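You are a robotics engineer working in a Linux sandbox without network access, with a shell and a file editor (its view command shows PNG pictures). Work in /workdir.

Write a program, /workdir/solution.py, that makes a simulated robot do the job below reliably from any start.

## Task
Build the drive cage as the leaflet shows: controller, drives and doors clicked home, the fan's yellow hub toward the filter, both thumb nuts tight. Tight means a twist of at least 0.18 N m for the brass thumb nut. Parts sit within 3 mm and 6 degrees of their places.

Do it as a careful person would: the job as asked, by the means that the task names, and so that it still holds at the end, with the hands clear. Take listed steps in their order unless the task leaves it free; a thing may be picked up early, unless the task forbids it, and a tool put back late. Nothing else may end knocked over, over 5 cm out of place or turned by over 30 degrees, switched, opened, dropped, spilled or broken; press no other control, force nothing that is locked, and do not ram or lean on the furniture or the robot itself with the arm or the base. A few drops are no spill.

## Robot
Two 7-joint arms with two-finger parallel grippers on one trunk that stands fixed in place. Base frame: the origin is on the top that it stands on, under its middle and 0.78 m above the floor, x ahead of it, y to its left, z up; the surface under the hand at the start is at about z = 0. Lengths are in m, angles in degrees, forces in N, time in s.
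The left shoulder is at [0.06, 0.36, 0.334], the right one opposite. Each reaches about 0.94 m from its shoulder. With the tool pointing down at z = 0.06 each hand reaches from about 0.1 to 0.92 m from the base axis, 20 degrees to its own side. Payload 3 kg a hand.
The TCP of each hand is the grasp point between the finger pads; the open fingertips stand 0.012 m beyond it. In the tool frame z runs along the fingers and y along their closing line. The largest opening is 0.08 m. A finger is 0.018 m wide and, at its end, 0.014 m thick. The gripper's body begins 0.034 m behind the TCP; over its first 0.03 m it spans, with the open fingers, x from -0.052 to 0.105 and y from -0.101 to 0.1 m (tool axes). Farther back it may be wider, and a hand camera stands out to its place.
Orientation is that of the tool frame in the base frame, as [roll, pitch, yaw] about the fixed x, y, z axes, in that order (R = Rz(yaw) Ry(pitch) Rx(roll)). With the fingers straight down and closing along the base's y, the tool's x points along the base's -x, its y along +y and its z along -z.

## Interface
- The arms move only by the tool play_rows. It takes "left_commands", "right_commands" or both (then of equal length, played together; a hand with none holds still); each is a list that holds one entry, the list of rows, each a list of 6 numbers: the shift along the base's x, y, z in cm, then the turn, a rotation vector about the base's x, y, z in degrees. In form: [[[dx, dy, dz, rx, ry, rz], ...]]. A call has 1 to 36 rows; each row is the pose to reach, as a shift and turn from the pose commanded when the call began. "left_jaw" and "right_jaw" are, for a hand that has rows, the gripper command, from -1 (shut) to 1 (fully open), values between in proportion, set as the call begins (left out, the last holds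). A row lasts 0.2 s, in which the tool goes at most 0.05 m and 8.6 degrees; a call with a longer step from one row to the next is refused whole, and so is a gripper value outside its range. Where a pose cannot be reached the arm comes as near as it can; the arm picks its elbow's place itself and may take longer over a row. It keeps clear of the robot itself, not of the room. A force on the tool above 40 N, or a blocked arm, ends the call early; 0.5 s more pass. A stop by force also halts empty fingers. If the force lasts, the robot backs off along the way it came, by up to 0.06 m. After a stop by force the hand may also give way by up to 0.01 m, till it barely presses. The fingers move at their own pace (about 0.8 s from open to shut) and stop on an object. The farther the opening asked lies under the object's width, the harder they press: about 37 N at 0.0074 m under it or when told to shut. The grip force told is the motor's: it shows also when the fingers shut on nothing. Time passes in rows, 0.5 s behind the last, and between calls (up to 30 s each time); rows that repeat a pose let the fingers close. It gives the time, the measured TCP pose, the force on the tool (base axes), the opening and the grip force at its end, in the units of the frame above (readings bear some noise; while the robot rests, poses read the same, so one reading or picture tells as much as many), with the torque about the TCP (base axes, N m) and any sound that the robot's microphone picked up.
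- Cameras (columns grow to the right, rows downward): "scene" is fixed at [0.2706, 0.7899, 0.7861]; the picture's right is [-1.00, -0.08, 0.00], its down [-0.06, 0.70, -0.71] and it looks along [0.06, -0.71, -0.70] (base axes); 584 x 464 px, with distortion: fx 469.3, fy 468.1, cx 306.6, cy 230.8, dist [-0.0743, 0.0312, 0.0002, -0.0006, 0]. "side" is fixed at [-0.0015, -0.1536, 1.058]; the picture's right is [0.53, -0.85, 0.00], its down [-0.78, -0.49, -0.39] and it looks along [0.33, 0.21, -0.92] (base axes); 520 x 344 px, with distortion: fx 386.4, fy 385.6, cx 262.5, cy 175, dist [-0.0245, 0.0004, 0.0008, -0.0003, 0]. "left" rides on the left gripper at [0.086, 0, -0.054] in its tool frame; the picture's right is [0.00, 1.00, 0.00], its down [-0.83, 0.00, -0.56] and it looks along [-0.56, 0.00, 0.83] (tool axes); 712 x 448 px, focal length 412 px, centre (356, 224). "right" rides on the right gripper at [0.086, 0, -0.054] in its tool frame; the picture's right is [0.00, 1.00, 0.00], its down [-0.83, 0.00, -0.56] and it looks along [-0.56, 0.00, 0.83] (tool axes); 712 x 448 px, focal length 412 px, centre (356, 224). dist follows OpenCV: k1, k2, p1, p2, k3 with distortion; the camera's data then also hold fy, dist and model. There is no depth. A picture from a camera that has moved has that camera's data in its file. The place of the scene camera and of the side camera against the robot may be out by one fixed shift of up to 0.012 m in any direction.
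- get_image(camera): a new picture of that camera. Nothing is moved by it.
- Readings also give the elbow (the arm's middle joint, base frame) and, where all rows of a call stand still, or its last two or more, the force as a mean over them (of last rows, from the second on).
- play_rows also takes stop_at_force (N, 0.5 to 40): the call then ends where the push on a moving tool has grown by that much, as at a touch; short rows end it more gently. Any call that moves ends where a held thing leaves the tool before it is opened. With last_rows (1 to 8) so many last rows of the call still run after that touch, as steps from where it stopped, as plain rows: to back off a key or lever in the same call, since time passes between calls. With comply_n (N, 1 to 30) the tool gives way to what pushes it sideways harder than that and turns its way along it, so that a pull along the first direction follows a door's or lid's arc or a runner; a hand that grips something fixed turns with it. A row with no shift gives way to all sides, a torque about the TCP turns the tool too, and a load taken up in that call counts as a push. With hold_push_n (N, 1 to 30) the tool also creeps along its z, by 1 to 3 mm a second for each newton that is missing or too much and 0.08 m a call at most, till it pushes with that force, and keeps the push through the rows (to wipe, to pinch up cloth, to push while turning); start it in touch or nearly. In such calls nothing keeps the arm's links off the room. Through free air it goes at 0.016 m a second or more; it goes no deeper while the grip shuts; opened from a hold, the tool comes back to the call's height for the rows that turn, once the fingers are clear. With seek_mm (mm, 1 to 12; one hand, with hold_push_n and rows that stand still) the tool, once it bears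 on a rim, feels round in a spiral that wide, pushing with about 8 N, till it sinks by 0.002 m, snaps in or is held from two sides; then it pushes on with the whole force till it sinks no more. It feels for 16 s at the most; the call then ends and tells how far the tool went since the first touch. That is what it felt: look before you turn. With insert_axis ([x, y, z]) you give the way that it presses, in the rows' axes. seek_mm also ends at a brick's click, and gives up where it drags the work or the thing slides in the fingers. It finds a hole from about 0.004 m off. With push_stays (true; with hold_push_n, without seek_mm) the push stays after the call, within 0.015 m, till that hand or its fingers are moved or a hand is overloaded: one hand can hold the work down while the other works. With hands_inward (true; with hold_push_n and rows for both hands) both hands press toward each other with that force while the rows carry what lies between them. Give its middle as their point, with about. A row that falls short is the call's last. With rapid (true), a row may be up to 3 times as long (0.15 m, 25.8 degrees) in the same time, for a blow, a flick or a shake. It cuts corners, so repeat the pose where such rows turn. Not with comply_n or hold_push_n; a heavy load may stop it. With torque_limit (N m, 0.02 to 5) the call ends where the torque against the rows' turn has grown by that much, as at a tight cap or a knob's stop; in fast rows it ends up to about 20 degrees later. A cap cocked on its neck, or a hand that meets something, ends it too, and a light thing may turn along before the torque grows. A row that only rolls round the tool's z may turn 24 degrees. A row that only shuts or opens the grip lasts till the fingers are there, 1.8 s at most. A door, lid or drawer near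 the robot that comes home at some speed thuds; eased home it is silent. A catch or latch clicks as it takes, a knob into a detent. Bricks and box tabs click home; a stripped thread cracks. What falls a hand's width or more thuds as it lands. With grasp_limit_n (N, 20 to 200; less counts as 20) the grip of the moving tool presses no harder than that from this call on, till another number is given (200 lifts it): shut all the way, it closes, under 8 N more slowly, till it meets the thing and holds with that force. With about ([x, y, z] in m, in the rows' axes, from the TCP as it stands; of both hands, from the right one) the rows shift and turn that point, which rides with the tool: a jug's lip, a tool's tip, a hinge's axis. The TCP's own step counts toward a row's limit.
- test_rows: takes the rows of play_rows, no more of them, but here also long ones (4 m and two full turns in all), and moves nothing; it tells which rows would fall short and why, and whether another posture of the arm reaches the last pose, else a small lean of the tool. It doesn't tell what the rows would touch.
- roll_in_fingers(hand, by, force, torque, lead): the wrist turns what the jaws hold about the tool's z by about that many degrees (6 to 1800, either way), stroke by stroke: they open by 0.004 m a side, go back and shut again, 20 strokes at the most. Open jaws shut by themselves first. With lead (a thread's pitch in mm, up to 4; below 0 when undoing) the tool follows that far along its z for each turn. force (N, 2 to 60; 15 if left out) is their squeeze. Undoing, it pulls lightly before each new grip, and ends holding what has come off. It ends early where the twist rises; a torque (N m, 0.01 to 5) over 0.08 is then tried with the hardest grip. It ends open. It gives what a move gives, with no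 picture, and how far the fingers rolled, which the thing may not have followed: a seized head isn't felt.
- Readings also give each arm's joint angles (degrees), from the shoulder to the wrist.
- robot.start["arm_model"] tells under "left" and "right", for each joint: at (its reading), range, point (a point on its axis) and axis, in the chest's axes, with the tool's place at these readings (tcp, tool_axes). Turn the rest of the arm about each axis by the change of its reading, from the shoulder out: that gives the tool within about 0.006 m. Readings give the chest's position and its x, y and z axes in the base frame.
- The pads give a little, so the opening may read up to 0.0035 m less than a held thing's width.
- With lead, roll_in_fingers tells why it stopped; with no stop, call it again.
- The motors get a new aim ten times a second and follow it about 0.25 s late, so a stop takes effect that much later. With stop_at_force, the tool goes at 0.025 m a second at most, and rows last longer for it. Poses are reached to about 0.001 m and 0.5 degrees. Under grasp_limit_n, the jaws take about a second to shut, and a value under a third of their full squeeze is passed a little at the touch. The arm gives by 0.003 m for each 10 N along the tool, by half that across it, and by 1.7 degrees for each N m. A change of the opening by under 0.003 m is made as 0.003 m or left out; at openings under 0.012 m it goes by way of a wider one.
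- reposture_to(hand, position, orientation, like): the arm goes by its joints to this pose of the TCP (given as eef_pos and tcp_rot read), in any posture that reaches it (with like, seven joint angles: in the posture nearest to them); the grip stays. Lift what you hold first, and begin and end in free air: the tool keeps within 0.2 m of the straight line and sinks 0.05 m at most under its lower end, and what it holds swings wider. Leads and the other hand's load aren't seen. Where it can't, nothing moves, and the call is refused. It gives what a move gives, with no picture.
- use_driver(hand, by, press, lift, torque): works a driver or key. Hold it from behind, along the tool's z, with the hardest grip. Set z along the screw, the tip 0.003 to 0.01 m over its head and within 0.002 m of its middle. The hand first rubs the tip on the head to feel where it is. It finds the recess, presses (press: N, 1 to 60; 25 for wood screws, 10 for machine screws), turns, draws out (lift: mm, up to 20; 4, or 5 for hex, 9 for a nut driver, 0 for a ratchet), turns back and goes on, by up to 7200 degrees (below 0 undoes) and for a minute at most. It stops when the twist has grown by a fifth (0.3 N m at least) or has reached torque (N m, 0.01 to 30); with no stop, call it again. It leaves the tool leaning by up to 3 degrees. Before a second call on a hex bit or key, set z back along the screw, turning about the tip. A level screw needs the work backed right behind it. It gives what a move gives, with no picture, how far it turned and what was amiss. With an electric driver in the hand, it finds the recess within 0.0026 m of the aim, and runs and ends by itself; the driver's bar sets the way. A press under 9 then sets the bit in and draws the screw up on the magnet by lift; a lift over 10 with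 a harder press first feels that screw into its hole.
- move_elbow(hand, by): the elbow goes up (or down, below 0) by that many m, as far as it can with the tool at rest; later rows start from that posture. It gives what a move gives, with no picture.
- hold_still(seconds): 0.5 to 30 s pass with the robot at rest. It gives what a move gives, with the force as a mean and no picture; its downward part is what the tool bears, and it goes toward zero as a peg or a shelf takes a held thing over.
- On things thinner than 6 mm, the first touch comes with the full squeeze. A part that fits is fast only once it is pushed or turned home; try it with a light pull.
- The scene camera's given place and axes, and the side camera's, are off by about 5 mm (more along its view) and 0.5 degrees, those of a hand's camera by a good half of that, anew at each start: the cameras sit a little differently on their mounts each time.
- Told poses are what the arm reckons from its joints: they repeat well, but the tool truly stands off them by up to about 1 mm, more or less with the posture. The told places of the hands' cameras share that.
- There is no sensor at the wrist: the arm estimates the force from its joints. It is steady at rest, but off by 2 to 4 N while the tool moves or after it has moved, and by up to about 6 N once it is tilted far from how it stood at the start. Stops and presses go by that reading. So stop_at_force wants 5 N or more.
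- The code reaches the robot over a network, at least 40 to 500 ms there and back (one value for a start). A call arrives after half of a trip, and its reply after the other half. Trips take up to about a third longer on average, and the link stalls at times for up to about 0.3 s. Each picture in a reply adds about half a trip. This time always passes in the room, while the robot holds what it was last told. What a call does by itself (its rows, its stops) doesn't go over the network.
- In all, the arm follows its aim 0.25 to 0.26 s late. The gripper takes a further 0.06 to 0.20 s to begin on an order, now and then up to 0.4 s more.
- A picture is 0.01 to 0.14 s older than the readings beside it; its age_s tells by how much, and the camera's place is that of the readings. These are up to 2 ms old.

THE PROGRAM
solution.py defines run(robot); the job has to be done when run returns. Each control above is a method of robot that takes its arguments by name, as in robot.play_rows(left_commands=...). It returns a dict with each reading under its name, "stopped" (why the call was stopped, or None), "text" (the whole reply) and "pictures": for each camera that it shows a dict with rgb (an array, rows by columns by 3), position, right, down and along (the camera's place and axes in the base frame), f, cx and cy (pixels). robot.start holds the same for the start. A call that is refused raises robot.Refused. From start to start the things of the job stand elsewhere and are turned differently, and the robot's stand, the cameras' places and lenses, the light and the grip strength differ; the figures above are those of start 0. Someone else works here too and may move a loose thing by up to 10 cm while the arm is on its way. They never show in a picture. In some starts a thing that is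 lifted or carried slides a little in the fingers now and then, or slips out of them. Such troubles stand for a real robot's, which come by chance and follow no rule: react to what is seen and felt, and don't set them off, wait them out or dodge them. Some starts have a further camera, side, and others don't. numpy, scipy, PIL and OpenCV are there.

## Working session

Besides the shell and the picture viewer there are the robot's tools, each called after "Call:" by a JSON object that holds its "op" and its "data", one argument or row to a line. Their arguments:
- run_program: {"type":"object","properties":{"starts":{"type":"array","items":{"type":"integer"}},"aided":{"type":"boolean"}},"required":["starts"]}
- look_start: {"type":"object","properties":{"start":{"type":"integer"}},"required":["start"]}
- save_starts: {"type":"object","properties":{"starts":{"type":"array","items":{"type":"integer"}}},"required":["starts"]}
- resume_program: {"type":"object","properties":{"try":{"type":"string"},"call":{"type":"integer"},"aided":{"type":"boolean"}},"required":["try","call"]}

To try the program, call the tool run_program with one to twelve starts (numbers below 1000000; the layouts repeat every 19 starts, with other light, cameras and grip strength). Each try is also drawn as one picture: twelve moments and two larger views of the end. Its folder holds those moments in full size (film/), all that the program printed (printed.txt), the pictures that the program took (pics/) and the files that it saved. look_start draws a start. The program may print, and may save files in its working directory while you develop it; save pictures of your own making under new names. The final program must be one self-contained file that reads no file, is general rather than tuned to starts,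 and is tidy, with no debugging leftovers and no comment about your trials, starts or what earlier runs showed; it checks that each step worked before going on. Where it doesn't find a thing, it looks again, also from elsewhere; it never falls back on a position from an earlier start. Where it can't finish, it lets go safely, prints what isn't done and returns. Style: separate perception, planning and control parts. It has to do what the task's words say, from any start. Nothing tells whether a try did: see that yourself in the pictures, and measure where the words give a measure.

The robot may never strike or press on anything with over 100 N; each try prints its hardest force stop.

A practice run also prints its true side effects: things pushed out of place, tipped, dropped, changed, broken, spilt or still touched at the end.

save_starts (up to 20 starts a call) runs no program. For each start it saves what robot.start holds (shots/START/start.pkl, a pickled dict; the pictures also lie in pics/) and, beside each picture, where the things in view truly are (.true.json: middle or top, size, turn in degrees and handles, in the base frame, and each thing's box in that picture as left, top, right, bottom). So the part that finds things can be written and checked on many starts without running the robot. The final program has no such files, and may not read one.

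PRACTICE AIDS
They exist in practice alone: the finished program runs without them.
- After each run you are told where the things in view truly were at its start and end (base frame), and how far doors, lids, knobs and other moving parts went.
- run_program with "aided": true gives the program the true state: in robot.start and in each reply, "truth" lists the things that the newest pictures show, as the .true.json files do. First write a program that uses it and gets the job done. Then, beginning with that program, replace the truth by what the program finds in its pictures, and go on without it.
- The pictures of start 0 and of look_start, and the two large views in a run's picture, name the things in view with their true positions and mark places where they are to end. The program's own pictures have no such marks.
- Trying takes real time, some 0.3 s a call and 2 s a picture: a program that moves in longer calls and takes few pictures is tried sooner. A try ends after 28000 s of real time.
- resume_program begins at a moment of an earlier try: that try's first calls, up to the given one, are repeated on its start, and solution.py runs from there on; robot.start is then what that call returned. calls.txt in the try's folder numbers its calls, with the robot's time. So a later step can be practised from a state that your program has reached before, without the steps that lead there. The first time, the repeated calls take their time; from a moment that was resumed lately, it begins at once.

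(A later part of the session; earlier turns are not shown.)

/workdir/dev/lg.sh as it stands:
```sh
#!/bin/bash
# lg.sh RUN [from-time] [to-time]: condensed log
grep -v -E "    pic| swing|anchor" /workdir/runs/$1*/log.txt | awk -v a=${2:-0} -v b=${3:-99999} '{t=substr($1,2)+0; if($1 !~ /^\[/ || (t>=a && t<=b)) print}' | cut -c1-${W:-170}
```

View /workdir/v/a.png

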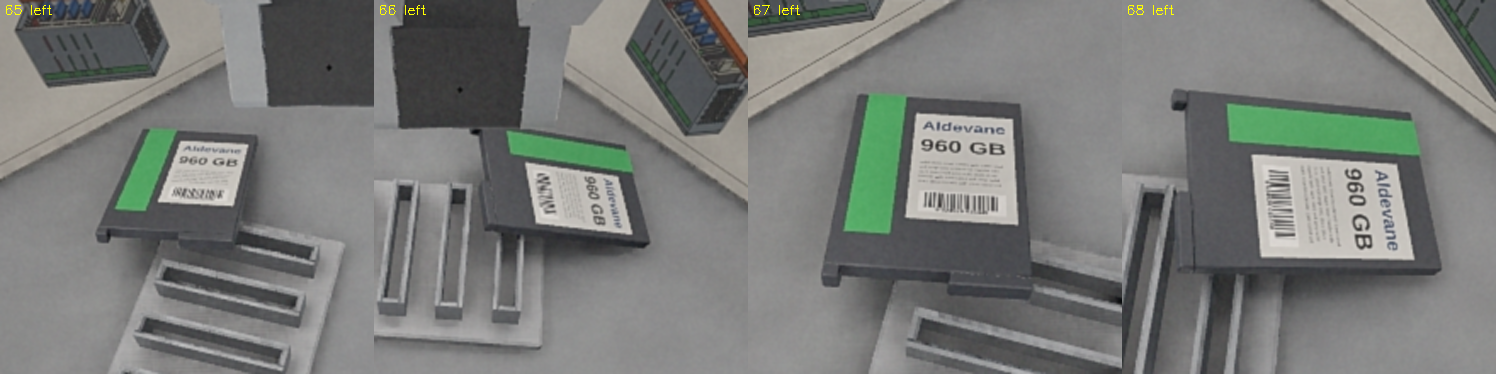

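```bash
cd /workdir && cat src/h_grasps.py && sed -n '139,276p' src/a_geometry.py
```

```text
# --- Grasps.

class Grasp:
    """How the tool holds a part: its pose in the part's frame, the width between the pads, and the opening
    that the fingers come with. Of the grasps in one family only the best that fits is tried."""

    def __init__(self, hold, width, opening, cost=0.0, family=None, skew=None):
        self.hold, self.width, self.opening, self.cost, self.family = hold, width, opening, cost, family
        self.rough, self.skew = skew is not None, skew or 0.0  # the closing fingers swivel the part by `skew`

    def fits(self, gap):
        """Whether the fingers read as if they held the part this way."""
        if self.rough:
            return 0.0015 < gap < self.opening - 0.003
        return max(0.0015, self.width - 0.0038) < gap < self.width + 0.002

    def released(self):
        """The opening at which the fingers have let go."""
        return self.opening if self.rough else float(np.clip(self.width + RELEASE, LEAST_OPENING, 0.08))


RELEASE, LEAST_OPENING = 0.007, 0.0125
PAD = np.array(list(itertools.product(np.linspace(-8, 8, 7), [0], np.linspace(-6, 10.5, 12)))) * MM


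def pinches(kind, across, faces, patch, points, leans, spares=(12, 8), cost=0.0):
    """Grasps that close along the part's "x" or "y" on two faces. `patch` is their extent in the other two
    axes, where the TCP lies at one of `points`; all in mm. The tool leans about the closing line."""
    axis, width, grasps = "xy".index(across), np.ptp(faces) * MM, []
    upright = turn("z", 90 - 90 * axis) @ DOWN
    for (u, v), lean, flip in itertools.product(points, leans, (0, 180)):
        hold = shift(*np.insert([u, v], axis, np.mean(faces)) * MM) @ turn(across, lean) @ upright @ turn("z", flip)
        pad = np.delete(carry(hold, PAD), axis, 1) / MM
        touching = np.all((pad >= np.min(patch, 1)) & (pad <= np.max(patch, 1)), 1).mean()
        if touching >= 0.14:
            grasps += [Grasp(hold, width, min(0.08, width + spare * MM),
                             cost + (1 - touching) + abs(u - points[0][0]) / 100 + 0.15 * rank,
                             (across, faces, lean, flip, round(u / 20))) for rank, spare in enumerate(spares)]
    return [g for g, room in zip(grasps, hand_room(grasps, np.eye(4), HULLS[kind])) if room > 0.8 * MM]


def hand_room(grasps, pose, room):
    """For each grasp of a part at `pose`, the gap between the open hand and the room."""
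    gaps, openings = np.zeros(len(grasps)), np.round([g.opening for g in grasps], 4)
    for opening in np.unique(openings):
        same = np.flatnonzero(openings == opening)
        tools = pose @ np.array([grasps[i].hold for i in same])
        gaps[same] = hand_boxes(opening).at(tools).clearances(room, far=0.004).reshape(len(same), -1).min(1)
    return gaps


def grid(us, vs):
    return list(itertools.product(us, vs))


def both_ways(*values):
    return (0, *(sign * value for value in values for sign in (1, -1)))


@functools.cache
def grasps_of(kind):
    """Plates are taken by their faces, or by their edges where they lie flat; doors by the ends of their grip."""
    upright, steep = both_ways(12, 24, 34, 44), both_ways(66, 75)
    if kind == "controller":
        return (pinches(kind, "x", (-4, 4), (pm(19.5), (3, 52.5)), grid((0, 7, -7), (46, 49, 52)), upright, (10, 8))
                + pinches(kind, "y", pm(35), ((-8, 1), pm(55)), grid(range(-13, 12), (46,)), steep, (10,), 0.6))
    if kind == "drive":
        return (pinches(kind, "x", pm(3.5), (pm(35), pm(50)), grid((0, 12, -12, 24, -24), (43, 47)), upright)
                + pinches(kind, "y", pm(35), (pm(3.5), pm(50)), grid(range(-12, 13), (43,)), steep, (10,), 0.6))
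    if kind == "fan":
        return (pinches(kind, "x", pm(7.5), (pm(35), pm(35)), grid((0, 12, -12), (30,)), upright)
                + pinches(kind, "y", pm(35), (pm(7.5), pm(35)), grid(range(-10, 11, 2), (29,)), steep, (10,), 0.6))
    if kind == "filter":
        return (pinches(kind, "x", pm(2.5), ((-28, -4), (40, 64)), grid((-16,), (58, 61)), upright)
                + pinches(kind, "y", pm(35), (pm(3.5), (-64, 46)), grid(range(-12, 13), (38,)), steep, (10,), 0.6))
    if kind == "door":
        return pinches(kind, "y", (-34.3, -2.3), (pm(4), (-0.9, 14.4)), grid([0, *range(-12, 13)], range(7, 19)),
                       both_ways(15, 70, 80, 100, 115), (10, 6))
    if kind == "bar":
        return pinches(kind, "y", pm(9), (pm(110), pm(4)), grid((0, 38, -38, 44, -44), (4, 9.5)), (0,), (10, 7))
    return [Grasp(turn("z", yaw) @ g.hold, g.width, g.opening, g.cost, yaw) for yaw in range(0, 360, 30)
            for g in pinches(kind, "y", pm(12.8), (pm(9), (-2.5, 6.5)), [(0, 7.5), (0, 10)], (0,))[::2]]


@functools.cache
def skin_of(kind):
    """Points all over a part's surface."""
    shape, random, points = SHAPES[kind], np.random.default_rng(0), [SHAPES[kind].points]
    for eye in itertools.product((-1, 1), repeat=3):
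        aims = random.uniform(shape.corners.min(0), shape.corners.max(0), (1500, 3))
        depth = shape.cast(np.array(eye, float), unit(aims - eye))[0]
        points.append((eye + unit(aims - eye) * depth[:, None])[np.isfinite(depth)])
    return np.vstack(points)


def pinched(kind, pose):
    """The middle of what lies between the pads, for a part's pose in the tool frame."""
    skin = carry(pose, skin_of(kind))
    between = skin[np.all((skin[:, ::2] >= PAD.min(0)[::2]) & (skin[:, ::2] <= PAD.max(0)[::2]), 1)]
    return (between.min(0) + between.max(0)) / 2 if len(between) else np.zeros(3)


def rough_grasps(thing, family=None):
    """Grasps from above on whatever edges a part offers as it lies: good enough to move it to a better spot."""
    skin, middle = carry(thing.pose, skin_of(thing.kind)), carry(thing.pose, thing.shape.centre)
    extents = np.ptp(thing.shape.corners, axis=0) * np.linalg.norm(thing.pose[:2, :3], axis=0)
    long = thing.pose[:2, np.argmax(extents * [1.1, 1, 1])]
    turns = range(0, 360, 30 if thing.kind == "nut" else 90)
    lowest, highest, grasps = skin[:, 2].min(), skin[:, 2].max(), []
    for yaw, lean, along, depth in itertools.product(turns, both_ways(10, 20, 34, 46), both_ways(0.12, 0.3, 0.5, 0.7),
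                                                     (8, 2, -3, -6)):
        if family and family[1:3] != (yaw, lean):
            continue
        tool = shift(*middle[:2], highest - depth * MM) @ turn("z", yaw + np.degrees(np.arctan2(long[1], long[0])))
        tool = tool @ shift(x=along * thing.shape.radius) @ turn("y", lean) @ DOWN
        local = carry(inverse(tool), skin)
        between = local[np.all((local[:, ::2] >= PAD.min(0)[::2]) & (local[:, ::2] <= PAD.max(0)[::2]), 1)]
        if len(between) < 15 or not 3 * MM < np.ptp(between[:, 1]) < 0.072:
            continue
        low, high = between[:, 1].min(), between[:, 1].max()
        first, second = (between[np.abs(between[:, 1] - face) < 0.6 * MM][:, ::2] for face in (low, high))
        askew = np.linalg.norm(first[:, None] - second, axis=2).min() / (high - low)
        cost = 2 + askew + abs(along) / 2 + (tool[2, 3] - lowest) * 10 + np.abs(np.r_[first, second][:, 0].mean()) * 50
        for skew, spare in grid(both_ways(5, 12, 20, 30), (14, 9)):
            slant = abs(np.tan(np.radians(skew)))
            opening = (high - low) * np.hypot(1, slant) + (spare + 18 * slant) * MM
            if askew < 0.45 and slant * (high - low) < 0.011 and opening < 0.084:
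                hold = inverse(thing.pose) @ swivelled(tool @ shift(y=(low + high) / 2), skew)
                grasps.append(Grasp(hold, high - low, min(0.08, round(opening, 3)), cost + slant + 2 / spare,
                                    ("rough", yaw, lean, skew), skew))
    return [g for g, room in zip(grasps, hand_room(grasps, np.eye(4), HULLS[thing.kind])) if room > -MM]
class Shape:
    """A rigid thing made of solids, with points along its edges for fitting it to pictures."""

    def __init__(self, solids, spacing=1.5):
        self.solids = solids
        self.corners = np.vstack([s.corners for s in solids])
        self.centre = (self.corners.min(0) + self.corners.max(0)) / 2
        self.radius = np.linalg.norm(self.corners - self.centre, axis=1).max()
        rows = []
        for index, solid in enumerate(solids):
            for start, end, a, b in ([] if solid.plain else solid.edges):
                length = np.linalg.norm(end - start)
                usable = length - 2 * solid.bevel
                if usable < 0.6 * MM:
                    continue
                count = max(1, int(usable / (spacing * MM)))
                for share in (solid.bevel + usable * (np.arange(count) + 0.5) / count) / length:
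                    rows.append(np.r_[start + share * (end - start), (end - start) / length,
                                      solid.normals[a], solid.normals[b], solid.bevel, index, a, b])
        rows = np.array(rows).reshape(-1, 16)
        self.points, self.tangents = rows[:, 0:3], rows[:, 3:6]
        self.side_a, self.side_b = rows[:, 6:9], rows[:, 9:12]
        self.bevels, self.owners, self.faces = rows[:, 12], rows[:, 13].astype(int), rows[:, 14:].astype(int)

    def cast(self, origin, rays):
        """For unit rays from one point: distance, solid (-1 for none) and normal of the first hit."""
        depth, which, normal = np.full(len(rays), np.inf), np.full(len(rays), -1), np.zeros((len(rays), 3))
        for index, solid in enumerate(self.solids):
            to_centre = solid.centre - origin
            near = np.flatnonzero(to_centre @ to_centre - (rays @ to_centre) ** 2 <= solid.radius ** 2)
            if not len(near):
                continue
            slope = rays[near] @ solid.normals.T
            slope[slope == 0] = 1e-12
            reach = (solid.offsets - solid.normals @ origin) / slope
            entries = np.where(slope < 0, reach, -np.inf)
            face, entry = entries.argmax(1), entries.max(1)
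            hit = (entry < np.where(slope > 0, reach, np.inf).min(1)) & (entry > 0) & (entry < depth[near])
            depth[near[hit]], which[near[hit]], normal[near[hit]] = entry[hit], index, solid.normals[face[hit]]
        return depth, which, normal


class Boxes:
    """A set of rounded boxes. Each has a core (its centre, its axes as columns, its half sides) and a skin."""

    def __init__(self, centres, axes, halves, skins):
        self.centres, self.axes = centres.reshape(-1, 3), axes.reshape(-1, 3, 3)
        self.halves, self.skins = halves.reshape(-1, 3), skins

    def __len__(self):
        return len(self.skins)

    def __add__(self, other):
        return Boxes(np.concatenate([self.centres, other.centres]), np.concatenate([self.axes, other.axes]),
                     np.concatenate([self.halves, other.halves]), np.concatenate([self.skins, other.skins]))

    @classmethod
    def spanning(cls, *spans_mm, rounding=0.0):
        """Upright boxes, each given by its three ranges, with edges of that radius."""
        spans = np.array(spans_mm, float).reshape(-1, 3, 2) * MM
        return cls(spans.mean(2), np.tile(np.eye(3), (len(spans), 1, 1)), np.ptp(spans, axis=2) / 2 - rounding * MM,
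                   np.full(len(spans), rounding * MM))

    @classmethod
    def dots(cls, points):
        return cls.spanning(*np.stack([points, points], -1) / MM)

    @classmethod
    def around(cls, shape):
        """A box around each solid of a shape, but for those that lie within an earlier one."""
        spans = [np.c_[s.corners.min(0), s.corners.max(0)] / MM for s in shape.solids]
        return cls.spanning(*[span for index, span in enumerate(spans)
                              if not any(np.all((span - other) * [-1, 1] < 0.2) for other in spans[:index])])

    def grown(self, margin_mm):
        return Boxes(self.centres, self.axes, self.halves, self.skins + margin_mm * MM)

    def pick(self, which):
        return Boxes(self.centres[which], self.axes[which], self.halves[which], self.skins[which])

    def at(self, poses):
        """The set placed at one pose, or one copy at each of many."""
        poses = np.reshape(poses, (-1, 4, 4))
        centres = np.einsum("nab,mb->nma", poses[:, :3, :3], self.centres) + poses[:, None, :3, 3]
        return Boxes(centres, poses[:, None, :3, :3] @ self.axes, np.tile(self.halves, (len(poses), 1)),
                     np.tile(self.skins, len(poses)))

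    def corners(self):
        signs, outer = np.array(list(itertools.product((-1, 1), repeat=3))), self.halves + self.skins[:, None]
        return self.centres[:, None] + (signs * outer[:, None]) @ self.axes.transpose(0, 2, 1)

    def bounds(self):
        """The lowest and the highest x, y and z of each box."""
        reach = np.einsum("nab,nb->na", np.abs(self.axes), self.halves) + self.skins[:, None]
        return self.centres - reach, self.centres + reach

    def bottom(self):
        return self.bounds()[0][:, 2].min()

    def nearest(self, points):
        """For each box the point of its core that is nearest to its own one of the points."""
        local = np.clip(np.einsum("na,nab->nb", points - self.centres, self.axes), -self.halves, self.halves)
        return self.centres + np.einsum("nab,nb->na", self.axes, local)

    def clearances(self, other, far=0.03):
        """For each box the gap to the nearest of `other`: at most `far`, and below zero where they overlap."""
        (low, high), (other_low, other_high) = self.bounds(), other.bounds()
        close = np.ones((len(self), len(other)), bool)
        for axis in range(3):
            close &= (low[:, axis, None] - far < other_high[:, axis]) & (high[:, axis, None] + far > other_low[:, axis])
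        pairs, result = np.argwhere(close), np.full(len(self), far, float)
        for first in range(0, len(pairs), 5000):
            i, j = pairs[first:first + 5000].T
            np.minimum.at(result, i, self.pick(i).gaps_to(other.pick(j)))
        return result

    def gaps_to(self, other):
        """The gap between each box and its own one of the other set, by separating axes."""
        own = self.centres
        for _ in range(3):
            across = other.nearest(own)
            own = self.nearest(across)
        a, b = self.axes.transpose(0, 2, 1), other.axes.transpose(0, 2, 1)
        normals = unit(np.concatenate([a, b, np.cross(a[:, :, None], b[:, None]).reshape(-1, 9, 3),
                                       (across - own)[:, None]], 1))
        gaps = (np.abs(normals @ (other.centres - self.centres)[..., None])
                - np.abs(normals @ self.axes) @ self.halves[..., None]
                - np.abs(normals @ other.axes) @ other.halves[..., None])[..., 0]
        return np.where(np.sum(normals ** 2, 2) > 0.5, gaps, -1).max(1) - self.skins - other.skins

    def clearance(self, other, far=0.03):
        return self.clearances(other, far).min(initial=far)

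    def clears(self, other, margin=0.0):
        return self.clearance(other, far=max(margin, 0.0) + 1e-6) > margin


NO_BOXES = Boxes.spanning()
```

```bash
cd /workdir && cat src/i_planner.py
```

```text
# --- Ways for the arms.

CRUISE = 0.19  # nothing but the leaflet is higher than this
HOVER = 0.008  # a part is lined up this far over its mouth
FINGERTIP = 0.0122
NUT_OPENING, NUT_HOLD = 0.036, 0.0105  # the fingers around a nut on its stud, and the TCP over its middle
NUT_START = 0.005  # a nut meets the thread a little more than this over its seat
PRESS_POINTS = {"controller": (-3.2, 0, 55), "drive": (0, 0, 50), "fan": (0, 0, 35), "filter": (0, -16, 64.2),
                "door": (0, -11, 14.4), "bar": (0, 0, 4)}
AIMS = ("ready", "upright", "elsewhere")  # why a part is set down: to go in next, to turn it, or only to free it
ROUTE_MARGIN, LINK_MARGIN, HAND_MARGIN, ARMS_MARGIN = 0.015, 0.005, 0.0008, 0.015
BODY_MARGIN = 0.028  # the robot may stop a wrist that comes this near to its mast or to the other arm's base
PARKING_SPOTS = ((0.4, 0.42, 0.42), (0.3, 0.42, 0.55), (0.25, 0.42, 0.7), (0.25, 0.3, 0.7), (0.3, 0.58, 0.62))


def trace(start, *goals, step=0.012, turn_step=6.0):
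    """Poses in even steps along straight lines through the goals."""
    poses = []
    for goal in goals:
        distance, angle = gap_between(start, goal)
        count = int(max(1, np.ceil(distance / step), np.ceil(angle / turn_step)))
        poses += blend(start, goal, np.arange(1, count + 1) / count)
        start = goal
    return poses


def raised(pose, gear, height=CRUISE):
    """The pose straight above, at which all of the gear is at least at that height."""
    return shift(z=max(0.0, height - gear.at(pose).bottom())) @ pose


def spread_out(postures, apart):
    """Those postures that differ by so many degrees from all before them."""
    kept = np.ones(len(postures), bool)
    for index, posture in enumerate(postures):
        if kept[index]:
            kept[index + 1:] &= np.abs(postures[index + 1:] - posture).max(1) > apart
    return postures[kept]


def lean_of(tool):
    return 180 - tilt_of(tool)


class Way:
    """A stretch of tool poses. The arm comes to the first one through free air with `gear` (its hand and load),
    and goes on in straight lines; `checks` are pairs of boxes (hand, room) that must stay apart there."""

    def __init__(self, arm, poses, gear, checks=()):
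        self.arm, self.poses, self.gear, self.checks = arm, poses, gear, checks
        self.postures, self.cost, self.effort = None, np.inf, np.inf  # the effort leaves out the journey to it


class Planner:
    def __init__(self, scene, arms):
        self.scene, self.arms = scene, arms
        self.stows = {arm: self.find_stows(arm) for arm in arms}

    def room(self, without=()):
        return sum((arm.body.base for arm in self.arms), self.scene.boxes(without))

    def partner(self, arm):
        return next(other for other in self.arms if other is not arm)

    @staticmethod
    def sweep(arm, postures, gear):
        """The room that an arm and its gear take in some postures, without the shoulder."""
        return arm.body.boxes(postures, slice(1, None)) + gear.at(arm.linkage.state(postures)[0])

    def whole_sweep(self, arm, postures, gear):
        return self.sweep(arm, postures, gear) + arm.body.boxes(postures, slice(1))

    def find_stows(self, arm):
        """Postures in which an arm can wait, the easiest first, each with the room that it takes."""
        postures = [spread_out(arm.linkage.postures(shift(x, y * arm.side, z) @ DOWN), 18) for x, y, z in PARKING_SPOTS]
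        costs = np.concatenate([arm.linkage.strain(q) + 0.12 * rank for rank, q in enumerate(postures)])
        return [(q, self.sweep(arm, q, hand_boxes(0.08)), arm.body.boxes(q, slice(1)))
                for q in np.vstack(postures)[np.argsort(costs)][:np.sum(costs < 1.6)] if abs(q[0]) < 100]

    def free_stows(self, arm, avoid, room):
        """Yields the rank and posture of each stow that stays clear of both rooms."""
        for rank, (posture, limb, shoulder) in enumerate(self.stows[arm]):
            if avoid.clears(shoulder) and avoid.clears(limb) and limb.clears(room, 0.02):
                yield rank, posture

    def hindrance(self, way, postures, room):
        """What it costs to get the other arm out of a way; infinite where that can't be done."""
        needed = self.whole_sweep(way.arm, postures, way.gear).grown(ARMS_MARGIN / MM + 4)
        return next((0.3 * (rank > 0) for rank, _ in self.free_stows(self.partner(way.arm), needed, room)), np.inf)

    def paths(self, way, starts):
        return way.arm.linkage.follow(starts, trace(way.poses[0], *way.poses[1:], step=0.04, turn_step=10))

    def solve(self, way, room, avoid=None):
        """Chooses the postures for a way. Returns it, or None where there are none. The other arm is taken to
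        stand aside, unless the room that it keeps is given as `avoid`."""
        arm, linkage, room = way.arm, way.arm.linkage, room + (avoid or NO_BOXES)
        headroom = way.gear.at(way.poses[0]).clearance(room, far=ROUTE_MARGIN + 0.003)
        if headroom < 0.007 or not all(hand.clears(around, HAND_MARGIN) for hand, around in way.checks):
            return None
        paths = self.paths(way, spread_out(linkage.postures(way.poses[0]), 8))
        journeys = np.abs(paths[:, 0] - arm.q).max(1) / 300
        costs = (linkage.strain(paths.reshape(-1, 7)).reshape(paths.shape[:2]).max(1) + journeys
                 + 30 * (ROUTE_MARGIN + 0.003 - headroom))
        for batch in np.split(np.argsort(costs), [2, 12]):
            batch = batch[costs[batch] < min(way.cost, 4.0)]
            gaps = arm.body.gaps(paths[batch], room, ROUTE_MARGIN + 0.003)
            for index, gap in zip(batch, gaps):
                cost = costs[index] + 30 * (ROUTE_MARGIN + 0.003 - gap[0])
                if gap.min() > LINK_MARGIN and gap[0] > 0.007 and cost < way.cost:
                    wrist = arm.body.boxes(paths[index], slice(3, None))
                    cost += 40 * (BODY_MARGIN - wrist.clearance(self.partner(arm).body.base + MAST, BODY_MARGIN))
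                    cost += 0.0 if avoid else self.hindrance(way, paths[index], room)
                    if cost < way.cost:
                        way.postures, way.cost, way.effort = paths[index], cost, cost - journeys[index]
        return way if way.postures is not None else None

    def shortcut(self, way, room):
        """The postures of a short straight move to the start of a way, where that does as well as a route."""
        arm = way.arm
        distance, angle = gap_between(arm.aim, way.poses[0])
        if distance > 0.2 or angle > 45:
            return None
        paths = self.paths(Way(arm, [arm.aim] + way.poses, way.gear), arm.q)
        onward = paths[:, -len(way.postures):].reshape(-1, 7)
        margin = min(ROUTE_MARGIN, arm.gear().at([arm.aim, way.poses[0]]).clearance(room) - MM)
        if (not len(paths) or arm.linkage.strain(onward).max() > way.cost + 0.3
                or arm.body.gaps(paths, room, 0.01).min() < LINK_MARGIN
                or not arm.gear().at(trace(arm.aim, way.poses[0])).clears(room, margin)):
            return None
        return paths[0]

    # Routes through free air: straight lines in the joints.

    def swing(self, arm, a, b):
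        return a + np.linspace(0, 1, 2 + int(np.abs(b - a).max() / 4))[:, None] * (b - a)

    def passable(self, arm, a, b, gear, room, margin):
        postures = self.swing(arm, a, b)
        points = arm.linkage.state(postures)[0][:, :3, 3]
        line = unit(points[-1] - points[0])
        along = np.clip((points - points[0]) @ line, 0, np.linalg.norm(points[-1] - points[0]))
        return (np.linalg.norm(points - points[0] - np.outer(along, line), axis=1).max() < 0.17
                and points[:, 2].min() > points[[0, -1], 2].min() - 0.035
                and self.sweep(arm, postures, gear).clears(room, margin))

    def stopovers(self, arm, goal, gear, room, count):
        """Free postures that a route to the goal may pass through: above both ends, and around the line between."""
        lifted = [q for end in (arm.q, goal) for tool in arm.linkage.state(end)[0] for path in arm.linkage.follow(
            end, [shift(z=z) @ tool for z in (0.04, 0.08, 0.12, 0.16)]) for q in path[2::2]]
        random = np.random.default_rng(count)
        shares = random.uniform(-0.1, 1.1, (6 * count, 1))
        spread = np.array([18, 18, 14, 18, 14, 18, 20]) * np.linspace(0.4, 1.0 + count / 60, len(shares))[:, None]
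        postures = arm.q + shares * (goal - arm.q) + spread * random.normal(size=spread.shape)
        tools, most = arm.linkage.state(postures)[0], max(1.6, *arm.linkage.strain(np.array([arm.q, goal])))
        postures = postures[(arm.linkage.leeway(postures) > 8) & (tools[:, 2, 2] < -0.4) & (tools[:, 2, 3] > CRUISE)
                            & (arm.linkage.strain(postures) < most)]
        postures = [*lifted, *(stow[0] for stow in self.stows[arm][:3]), *postures]
        return list(itertools.islice((q for q in postures if self.sweep(arm, q, gear).clears(room, 0.02)), count))

    def route(self, arm, goal, gear, room, banned=()):
        """The postures by which the arm gets to a goal posture, or None. It doesn't begin with a banned one."""
        margin = min(ROUTE_MARGIN, self.sweep(arm, np.array([arm.q, goal]), gear).clearance(room) - 0.002)
        if margin < -0.012:
            return None
        if not banned and self.passable(arm, arm.q, goal, gear, room, margin):
            return [goal]
        for count in (40, 120):
            stops = [arm.q, goal] + self.stopovers(arm, goal, gear, room, count)
            queue, reached = [(0.0, 0.0, [0])], set()
            while queue:
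                _, cost, path = heapq.heappop(queue)
                a, b = stops[path[-2:][0]], stops[path[-1]]
                if (path[-1] in reached or len(path) == 2 and any(np.abs(b - q).max() < 1 for q in banned)
                        or len(path) > 1 and not self.passable(arm, a, b, gear, room, margin)):
                    continue
                if path[-1] == 1:
                    return [stops[i] for i in path[1:]]
                reached.add(path[-1])
                for index in set(range(len(stops))) - reached:
                    total = cost + 30 + np.abs(stops[index] - b).max()
                    onward = np.abs(goal - stops[index]).max() + 30 * (index != 1)
                    heapq.heappush(queue, (total + 1.3 * onward, total, path + [index]))
        return None

    # Ways to look, to stand aside, to pick and to place.

    def viewings(self, arm, target, views, blinds=NO_BOXES, avoid=None):
        """Yields the ways to those views (distance, heading, pitch from straight down) that can be taken."""
        room = self.room([self.partner(arm).load])
        for distance, yaw, pitch in views:
            optic = np.degrees(np.arccos(arm.mount[2, 2]))
            tool = turn("z", yaw) @ turn("y", optic - pitch) @ DOWN
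            camera = tool @ arm.mount
            tool[:3, 3] = target - distance * camera[:3, 2] - camera[:3, 3]
            ray = Boxes.spanning((pm(1), pm(1), (20, distance / MM - 60))).at(tool @ arm.mount)
            if ray.clears(blinds):
                way = self.solve(Way(arm, [tool], arm.gear()), room, avoid)
                if way and way.cost < 2.0:
                    yield way

    def observings(self, way, place):
        """Yields ways for the other hand to see a part that comes along a way into its place, by its face."""
        other, cage = self.partner(way.arm), self.scene.cage
        target = carry(cage.pose, [*place.pose[:2, 3], RIM * MM + 0.03])
        yaw = -other.side * abs(heading(cage.pose))
        views = [(d, yaw + more, pitch) for pitch, more, d in itertools.product((55, 45), (0, 20, -20, 45, -45), (0.33, 0.4))]
        avoid = (self.sweep(way.arm, way.postures, way.gear) + way.arm.boxes()).grown(12)
        return self.viewings(other, target, views, PALM.at(way.poses[1]), avoid)

    def parkings(self, arm, avoid):
        """Yields ways to postures that leave the room `avoid` free."""
        for _, posture in self.free_stows(arm, avoid, self.room([arm.load])):
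            way = Way(arm, list(arm.linkage.state(posture)[0]), arm.gear())
            way.postures, way.cost = posture[None], -np.inf
            yield way

    def picking(self, arm, thing, grasp):
        """The way to a grasp from where the hand's camera sees it, and up again."""
        tool, hand = thing.pose @ grasp.hold, hand_boxes(grasp.opening)
        room, others = self.room(), self.room([thing])
        top = raised(tool, HULLS[thing.kind].at(inverse(grasp.hold)) + hand)
        back, up = -tool[:3, 2], np.array([0, 0, 1.0])
        for away in (back * max(0.11, 0.2 - tool[2, 3]), back * 0.11, unit(back + up) * 0.12, up * 0.12):
            entry = shift(*away) @ tool
            checks = [(hand.at(trace(entry, tool)), room), (hand.at(trace(tool, top)), others)]
            way = self.solve(Way(arm, [entry, tool, top], hand, checks), room)
            if way:
                return way
        return None

    def lowest_rise(self, arm, grasp, place, seated):
        """How far over its seat a part still is where the hand can take it no lower; None if that is too high."""
        rises = np.arange(place.drop, (NUT_START if place.kind == "nut" else 0) - 1e-6, -MM)
        hands = hand_boxes(grasp.released()).at([shift(z=z) @ seated @ grasp.hold for z in rises])
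        free = hands.clearances(self.room([arm.load]), far=0.004).reshape(len(rises), -1).min(1)
        count = np.cumprod(free > 1.5 * HAND_MARGIN).sum()
        return rises[count - 1] if count else None

    def placing(self, arm, kind, grasp, place, symmetries=None):
        """The way that brings a held part over its place and as far down as the hand can go."""
        room, hand = self.room([arm.load]), hand_boxes(grasp.released())
        gear, best = hand + HULLS[kind].at(inverse(grasp.hold)), None
        for symmetry in symmetries or place.symmetries:
            seated = self.scene.cage.pose @ place.pose @ symmetry
            rise = self.lowest_rise(arm, grasp, place, seated)
            if rise is not None:
                lowest, hover = (shift(z=z) @ seated @ grasp.hold for z in (rise, place.entry + HOVER))
                entry = raised(hover, gear)
                way = self.solve(Way(arm, [entry, hover, lowest], gear, [(hand.at(trace(entry, hover)), room)]), room)
                if way and (best is None or way.cost < best.cost):
                    way.symmetry, best = symmetry, way
        return best

    def handiest(self, ways, last):
        """Of some ways the one that is easiest, with the arm that was used last if that will do."""
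        room = self.room()
        return min(filter(None, (self.solve(way, room) for way in ways)), default=None,
                   key=lambda way: way.cost + (way.arm is not last) + gap_between(way.arm.aim, way.poses[0])[1] / 100)

    def pressing(self, thing, rise, last):
        """The way of shut fingertips onto a part that stands over its seat: above it, touching it, and home."""
        hand, ways = hand_boxes(0.0), []
        for arm, yaw in grid(self.arms, (90, -90, 0, 180)):
            home = thing.pose @ shift(*np.array(PRESS_POINTS[thing.kind]) * MM) @ shift(z=FINGERTIP) @ turn("z", yaw) @ DOWN
            touch = shift(z=max(rise, 0.0)) @ home
            checks = [(hand.at(shift(z=-2 * MM) @ home), self.room([thing]))]
            ways.append(Way(arm, [raised(touch, hand), touch, home], hand_boxes(arm.gap), checks))
        return self.handiest(ways, last)

    def screwing(self, nut, rise, last):
        """The way of open fingers down around a nut on its stud, with room for the wrist to roll."""
        hand, ways = hand_boxes(NUT_OPENING), []
        for arm, yaw in grid(self.arms, range(0, 360, 45)):
            tool = shift(*nut.pose[:3, 3]) @ shift(z=max(rise, 0.0) + NUT_HOLD) @ turn("z", yaw) @ DOWN
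            ways.append(Way(arm, [raised(tool, hand), tool], hand + ROLLING))
        return self.handiest(ways, last)

    def lowerings(self, arm, thing):
        """Yields ways straight down onto free spots of the table, for a part whose hold isn't known."""
        room, size = self.room([thing]), thing.shape.radius / MM
        gear = hand_boxes(arm.gap) + Boxes.spanning((pm(size), pm(size), (0, 2 * size)))
        for spot, yaw in grid(self.free_spots(arm, thing)[:8], (0, 45, -45, 90, -90)):
            tool = shift(*spot, FINGERTIP + 2 * MM) @ turn("z", yaw) @ DOWN
            checks = [(hand_boxes(0.08).at(trace(shift(z=0.2) @ tool, tool)), room)]
            way = self.solve(Way(arm, [raised(tool, gear, 0.05), tool], arm.gear(), checks), room)
            if way:
                yield way

    def grasp_options(self, thing, arms, grasps=None):
        """Triples of a cost, an arm and a grasp that leaves the hand clear of everything, the likeliest first."""
        grasps = [g for g in (grasps_of(thing.kind) if grasps is None else grasps) if lean_of(thing.pose @ g.hold) < 48]
        best = {}
        for grasp, gap in zip(grasps, hand_room(grasps, thing.pose, self.room([thing]))):
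            cost = grasp.cost + (lean_of(thing.pose @ grasp.hold) / 50) ** 2 + max(0.0, 0.002 - gap) * 100
            if gap > 1.3 * HAND_MARGIN and cost < best.get(grasp.family, (np.inf,))[0]:
                best[grasp.family] = cost, grasp
        options = [(cost + max(0.0, -thing.pose[1, 3] * arm.side) * 3 + self.distrust(thing, arm, grasp), arm, grasp)
                   for cost, grasp in best.values() for arm in arms]
        return sorted(options, key=lambda option: option[0])

    @staticmethod
    def distrust(thing, arm, grasp):
        """What counts against a grasp from the failed tries of the same one, and of any from the same direction."""
        return sum(0.6 * (tried.family == grasp.family) + 0.6 * (tried.hold[:3, 2] @ grasp.hold[:3, 2] > 0.985)
                   for other, tried in thing.tries if other is arm)

    def grasp_again(self, arm, thing, grasp, planned):
        """The grasp of the same family for a part that was seen anew; None if the part is far from where it was
        planned for, or if none fits."""
        if thing.kind == "nut":
            thing.pose = thing.pose @ turn("z", heading(inverse(thing.pose) @ planned))
        distance, angle = gap_between(planned, thing.pose)
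        if distance > 0.015 or angle > 12:
            return None
        family = [g for g in (rough_grasps(thing, grasp.family) if grasp.rough else grasps_of(thing.kind))
                  if g.family == grasp.family and gap_between(thing.pose @ g.hold, planned @ grasp.hold)[1] < 15]
        return next((option[2] for option in self.grasp_options(thing, [arm], family)), None)

    def fetching(self, thing, place, arms, last=None, enough=0.0):
        """The best arm, grasp and way to pick a part so that it can go straight into its place."""
        best = (np.inf, None)
        for cost, arm, grasp in self.grasp_options(thing, arms):
            cost += 0.0 if arm is last else 0.3
            if cost + 0.5 < best[0]:
                placing = self.placing(arm, thing.kind, grasp, place)
                way = placing and self.picking(arm, thing, grasp)
                if way and cost + way.cost + placing.cost < best[0]:
                    best = cost + way.cost + placing.cost, (thing, grasp, way)
                    if best[0] < enough:
                        break
        return best

    def next_pick(self, things, place, last):
        """The part, grasp and way to pick next: for the place if one will do, else to set it down in a better way.
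        None if no hand can take any of the things."""
        plan = min((self.fetching(thing, place, self.arms, last) for thing in things), key=lambda option: option[0])[1]
        if plan:
            return plan
        for limit, aim in grid((1.6, np.inf), AIMS):
            options = [(*option, thing) for thing in things if not (thing.set_down and aim == "elsewhere" and limit < np.inf)
                       for option in self.grasp_options(thing, self.arms, rough_grasps(thing) if aim == "elsewhere" else None)]
            for _, thing, grasp, way in self.easiest_first(options, aim):
                if way.effort < limit and self.setting_down(way.arm, thing, grasp, place, aim):
                    return thing, grasp, way
        return None

    def easiest_first(self, options, aim):
        """Yields the options (cost, arm, grasp, thing) that serve an aim with their ways, by their total cost."""
        solved = []
        for cost, arm, grasp, thing in sorted(options, key=lambda option: option[0]):
            while solved and solved[0][0] < cost + 0.8:
                yield solved.pop(0)
            way = self.stances_for(thing, grasp, aim) and self.picking(arm, thing, grasp)
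            if way:
                solved = sorted(solved + [(cost + way.cost, thing, grasp, way)], key=lambda option: option[0])
        yield from solved

    @staticmethod
    def stances_for(thing, grasp, aim):
        """The poses at the table's origin in which a grasp can set a part down for an aim, the most upright first."""
        tilt, lying = tilt_of(thing.pose), frame((0, 0, 0), thing.pose[:3, :3])
        limit = {"ready": 45 if thing.kind == "door" else 95, "upright": tilt - 10, "elsewhere": tilt + 10}[aim]
        poses = [s.pose for s in sorted(STANCES[thing.kind], key=lambda s: s.tilt) if s.steady and s.tilt < limit]
        if aim == "elsewhere" and tilt > 20:
            poses.append(shift(z=-carry(lying, thing.shape.corners)[:, 2].min()) @ lying)
        return [pose for pose in poses if lean_of(pose @ grasp.hold) < 48
                and hand_boxes(grasp.released()).at(pose @ grasp.hold).bottom() > -2 * MM]

    def free_spots(self, arm, thing):
        """Points on the table with room around them, those that lie well for the arm first."""
        (near, far), (right, left) = self.scene.extent
        points = np.array(grid(np.arange(max(near, 0.15), far - 0.08, 0.03), np.arange(right + 0.08, left - 0.08, 0.03)))
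        probes = Boxes.spanning((pm(1), pm(1), (2, 100))).at([shift(x, y) for x, y in points])
        things = sum((t.boxes() for t in self.scene.things if t is not thing), MAST + Boxes.dots(self.scene.clutter))
        gaps = probes.clearances(sum((other.body.base for other in self.arms), things), far=0.12)
        costs = (np.linalg.norm(points - [0.48, 0.25 * arm.side], axis=1)
                 + 0.5 * np.linalg.norm(points - thing.pose[:2, 3], axis=1) - 3 * gaps)
        spots = []
        for index in np.argsort(costs):
            if gaps[index] > thing.shape.radius + 0.015 and all(np.linalg.norm(points[index] - s) > 0.07 for s in spots):
                spots.append(points[index])
        return spots

    def setting_down(self, arm, thing, grasp, place, aim):
        """A pose on the table that serves an aim, and the way to set the part down in it; None if there is none."""
        room, hand = self.room([thing]), hand_boxes(grasp.released())
        gear, now = hand + HULLS[thing.kind].at(inverse(grasp.hold)), thing.pose @ grasp.hold
        best, tolerated = (np.inf, None), 2.2
        for stance, spot in grid(self.stances_for(thing, grasp, aim), self.free_spots(arm, thing)[:10]):
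            poses = [shift(*spot) @ turn("z", yaw) @ stance for yaw in range(0, 360, 30)]
            for pose in sorted(poses, key=lambda p: gap_between(p @ grasp.hold, now)[1]):
                tool = shift(z=max(0.8 * MM, MM - hand.at(pose @ grasp.hold).bottom())) @ pose @ grasp.hold
                entry, away = raised(tool, gear, 0.1), tool @ shift(z=-0.11)
                checks = [(hand.at(trace(entry, tool, away)), room)]
                way = self.solve(Way(arm, [entry, tool, away], gear, checks), room)
                if way and way.effort < 1.3 and way.cost + 0.9 < best[0]:
                    cost = way.cost + self.effort_from(thing, pose, place, aim)
                    best = (cost, (pose, way)) if cost < best[0] else best
            if best[0] < tolerated:
                break
            tolerated += 0.4 * (best[1] is not None)
        return best[1]

    def effort_from(self, thing, pose, place, aim):
        """How hard it is to pick a part up from a pose: for its place, or else to turn it more upright."""
        now, thing.pose = thing.pose, pose
        try:
            plan = self.fetching(thing, place, self.arms, enough=3.0)[1]
            if plan or aim == "ready":
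                return plan[2].effort if plan else np.inf
            options = [(*option, thing) for option in self.grasp_options(thing, self.arms)]
            return next((0.5 + way.effort for *_, way in self.easiest_first(options, "upright")), np.inf)
        finally:
            thing.pose = now
```

```bash
cd /workdir && W=150 dev/lg.sh 036_start9 | awk '/fill door/{n++} n>=1' | grep -E "fill|pick|lowered|miss|grip|set down|TROUBLE|truth" | awk '/truth/{last=$0; next} /miss/{print last} {print}' | cut -c1-140 | head -64
```

```text
[466 431] === fill door -50.00
[466 434] pick door left <433.4 -224.9 10.9|175.9 -89.9 88.9> hold <5.0 -18.0 12.0|180.0 -80.0 180.0> 0.04
[485 440]  grip 31.40 32.00 [0.  1.4 0.2]
[489 443] set down <540.0 410.0 13.9|0.0 -35.0 150.0>
[504 450] pick door left <540.0 410.0 13.9|0.0 -35.0 150.0> hold <0.0 -18.0 15.0|180.0 15.0 0.0> 0.04
[519 456]  grip 31.40 32.00 [-0.7  0.1 -0.9]
[535 467]       truth door err [ 0.2  1.1 -0.3] yaw -89.0 tilt 1
[535 467]  miss 0.57 <-0.4 0.1 -0.1|0.2 -0.4 -0.1>
[538 468]  lowered 3.97 0.00 [-0.6  0.4  0.3]
[541 469]  lowered 3.53 0.00 [-0.6  1.8  0.2]
[542 470] TROUBLE it caught on the way in
[542 470] === fill door -50.00
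[556 479]       truth door err [-0.3  1.2 -0.2] yaw -89.0 tilt 1
[556 479]  miss 1.08 <0.6 0.6 -0.0|0.4 -0.2 -0.2>
[559 481]  lowered 3.93 0.00 [-2.1  3.3  8. ]
[561 482]  lowered 3.90 0.00 [0.5 0.4 0.4]
[562 483] TROUBLE it caught on the way in
[562 483] === fill door -50.00
[585 496] pick door left <541.0 392.0 13.8|0.1 -35.0 179.9> hold <0.0 -18.0 15.0|180.0 -15.0 180.0> 0.04
[606 502]  grip 31.00 32.00 [-1.6  0.5 -1.5]
[622 513]       truth door err [ 0.  -0.4  0.1] yaw -90.0 tilt 1
[622 513]  miss 1.04 <0.1 -0.1 -0.7|-0.2 0.6 -0.4>
[625 514]  lowered 0.89 0.00 [ 0.8  0.2 -1. ]
[643 524] === fill door -26.00
[643 537] pick door left <388.2 99.5 11.0|135.2 -89.8 94.0> hold <3.1 5.1 -0.1|89.8 0.0 -89.8> 0.04
[670 548]  grip 28.10 28.91 [ 0.5  1.4 -1.6]
[674 552] set down <540.0 410.0 11.0|-120.0 -90.0 0.0>
[688 561] pick door left <540.0 410.0 11.0|-120.0 -90.0 0.0> hold <4.0 -18.0 12.0|180.0 -80.0 180.0> 0.04
[706 568]  grip 31.00 32.00 [-0.7  1.3 -0.8]
[709 571] set down <540.0 410.0 13.9|0.0 -35.0 150.0>
[726 580] pick door left <540.0 410.0 13.9|0.0 -35.0 150.0> hold <0.0 -18.0 15.0|180.0 15.0 0.0> 0.04
[740 587]  grip 31.00 32.00 [ 0.9  1.9 -2.2]
[757 601]       truth door err [-0.6  0.7 -0.2] yaw -89.0 tilt 1
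[757 601]  miss 0.48 <0.1 0.4 0.1|0.2 -0.1 0.1>
[760 603]  lowered 3.27 0.00 [-0.1  1.4  0.4]
[762 605]  lowered 3.18 0.00 [ 0.8  0.4 -0.2]
[763 605] TROUBLE it caught on the way in
[763 605] === fill door -26.00
[774 615]       truth door err [-0.1  0.7 -0.4] yaw -89.0 tilt 1
[774 615]  miss 0.48 <0.1 -0.2 -0.2|-0.3 0.0 -0.1>
[777 616]  lowered 2.79 0.00 [0.5 4.2 6.5]
[798 627] === fill door -2.00
[798 637] pick door left <134.3 -98.3 10.8|-124.7 -89.8 -56.9> hold <3.1 5.1 -0.1|89.9 -0.0 -90.1> 0.04
[823 648]  grip 28.10 28.91 [1.3 1.3 0.7]
[827 652] set down <540.0 410.0 11.0|180.0 -90.0 0.0>
[842 661] pick door left <540.0 410.0 11.0|180.0 -90.0 0.0> hold <4.0 -18.0 12.0|180.0 -80.0 180.0> 0.04
[857 668]  grip 31.00 32.00 [ 0.4  0.5 -0.6]
[861 671] set down <540.0 410.0 13.9|0.0 -35.0 150.0>
[878 681] pick door left <540.0 410.0 13.9|0.0 -35.0 150.0> hold <0.0 -18.0 15.0|180.0 15.0 0.0> 0.04
[893 688]  grip 31.40 32.00 [-0.1  0.8 -0.8]
[910 701]       truth door err [-0.7  1.  -0.1] yaw -89.0 tilt 1
[910 701]  miss 0.60 <-0.2 0.3 0.1|0.2 0.1 -0.4>
[913 703]  lowered 3.91 0.00 [-0.3  1.1 -0.2]
[916 705]  lowered 3.57 0.00 [-1.6  1.8  2.8]
[916 706] TROUBLE it caught on the way in
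[916 706] === fill door -2.00
[930 719]       truth door err [-0.6  1.3 -0.1] yaw -89.0 tilt 1
[930 719]  miss 0.92 <0.5 0.4 0.1|0.5 0.1 0.3>
[934 721]  lowered 3.81 0.00 [-0.4  0.3 -0.3]
[936 722]  lowered 4.01 0.00 [0.6 0.  0. ]
[937 723] TROUBLE it caught on the way in
[937 723] === fill door -2.00
[962 743] pick door left <365.0 139.2 13.8|0.1 35.0 134.4> hold <1.0 -18.0 16.0|180.0 -70.0 0.0> 0.04
[978 750]  grip 31.40 32.00 [-0.3  0.5 -2. ]
```

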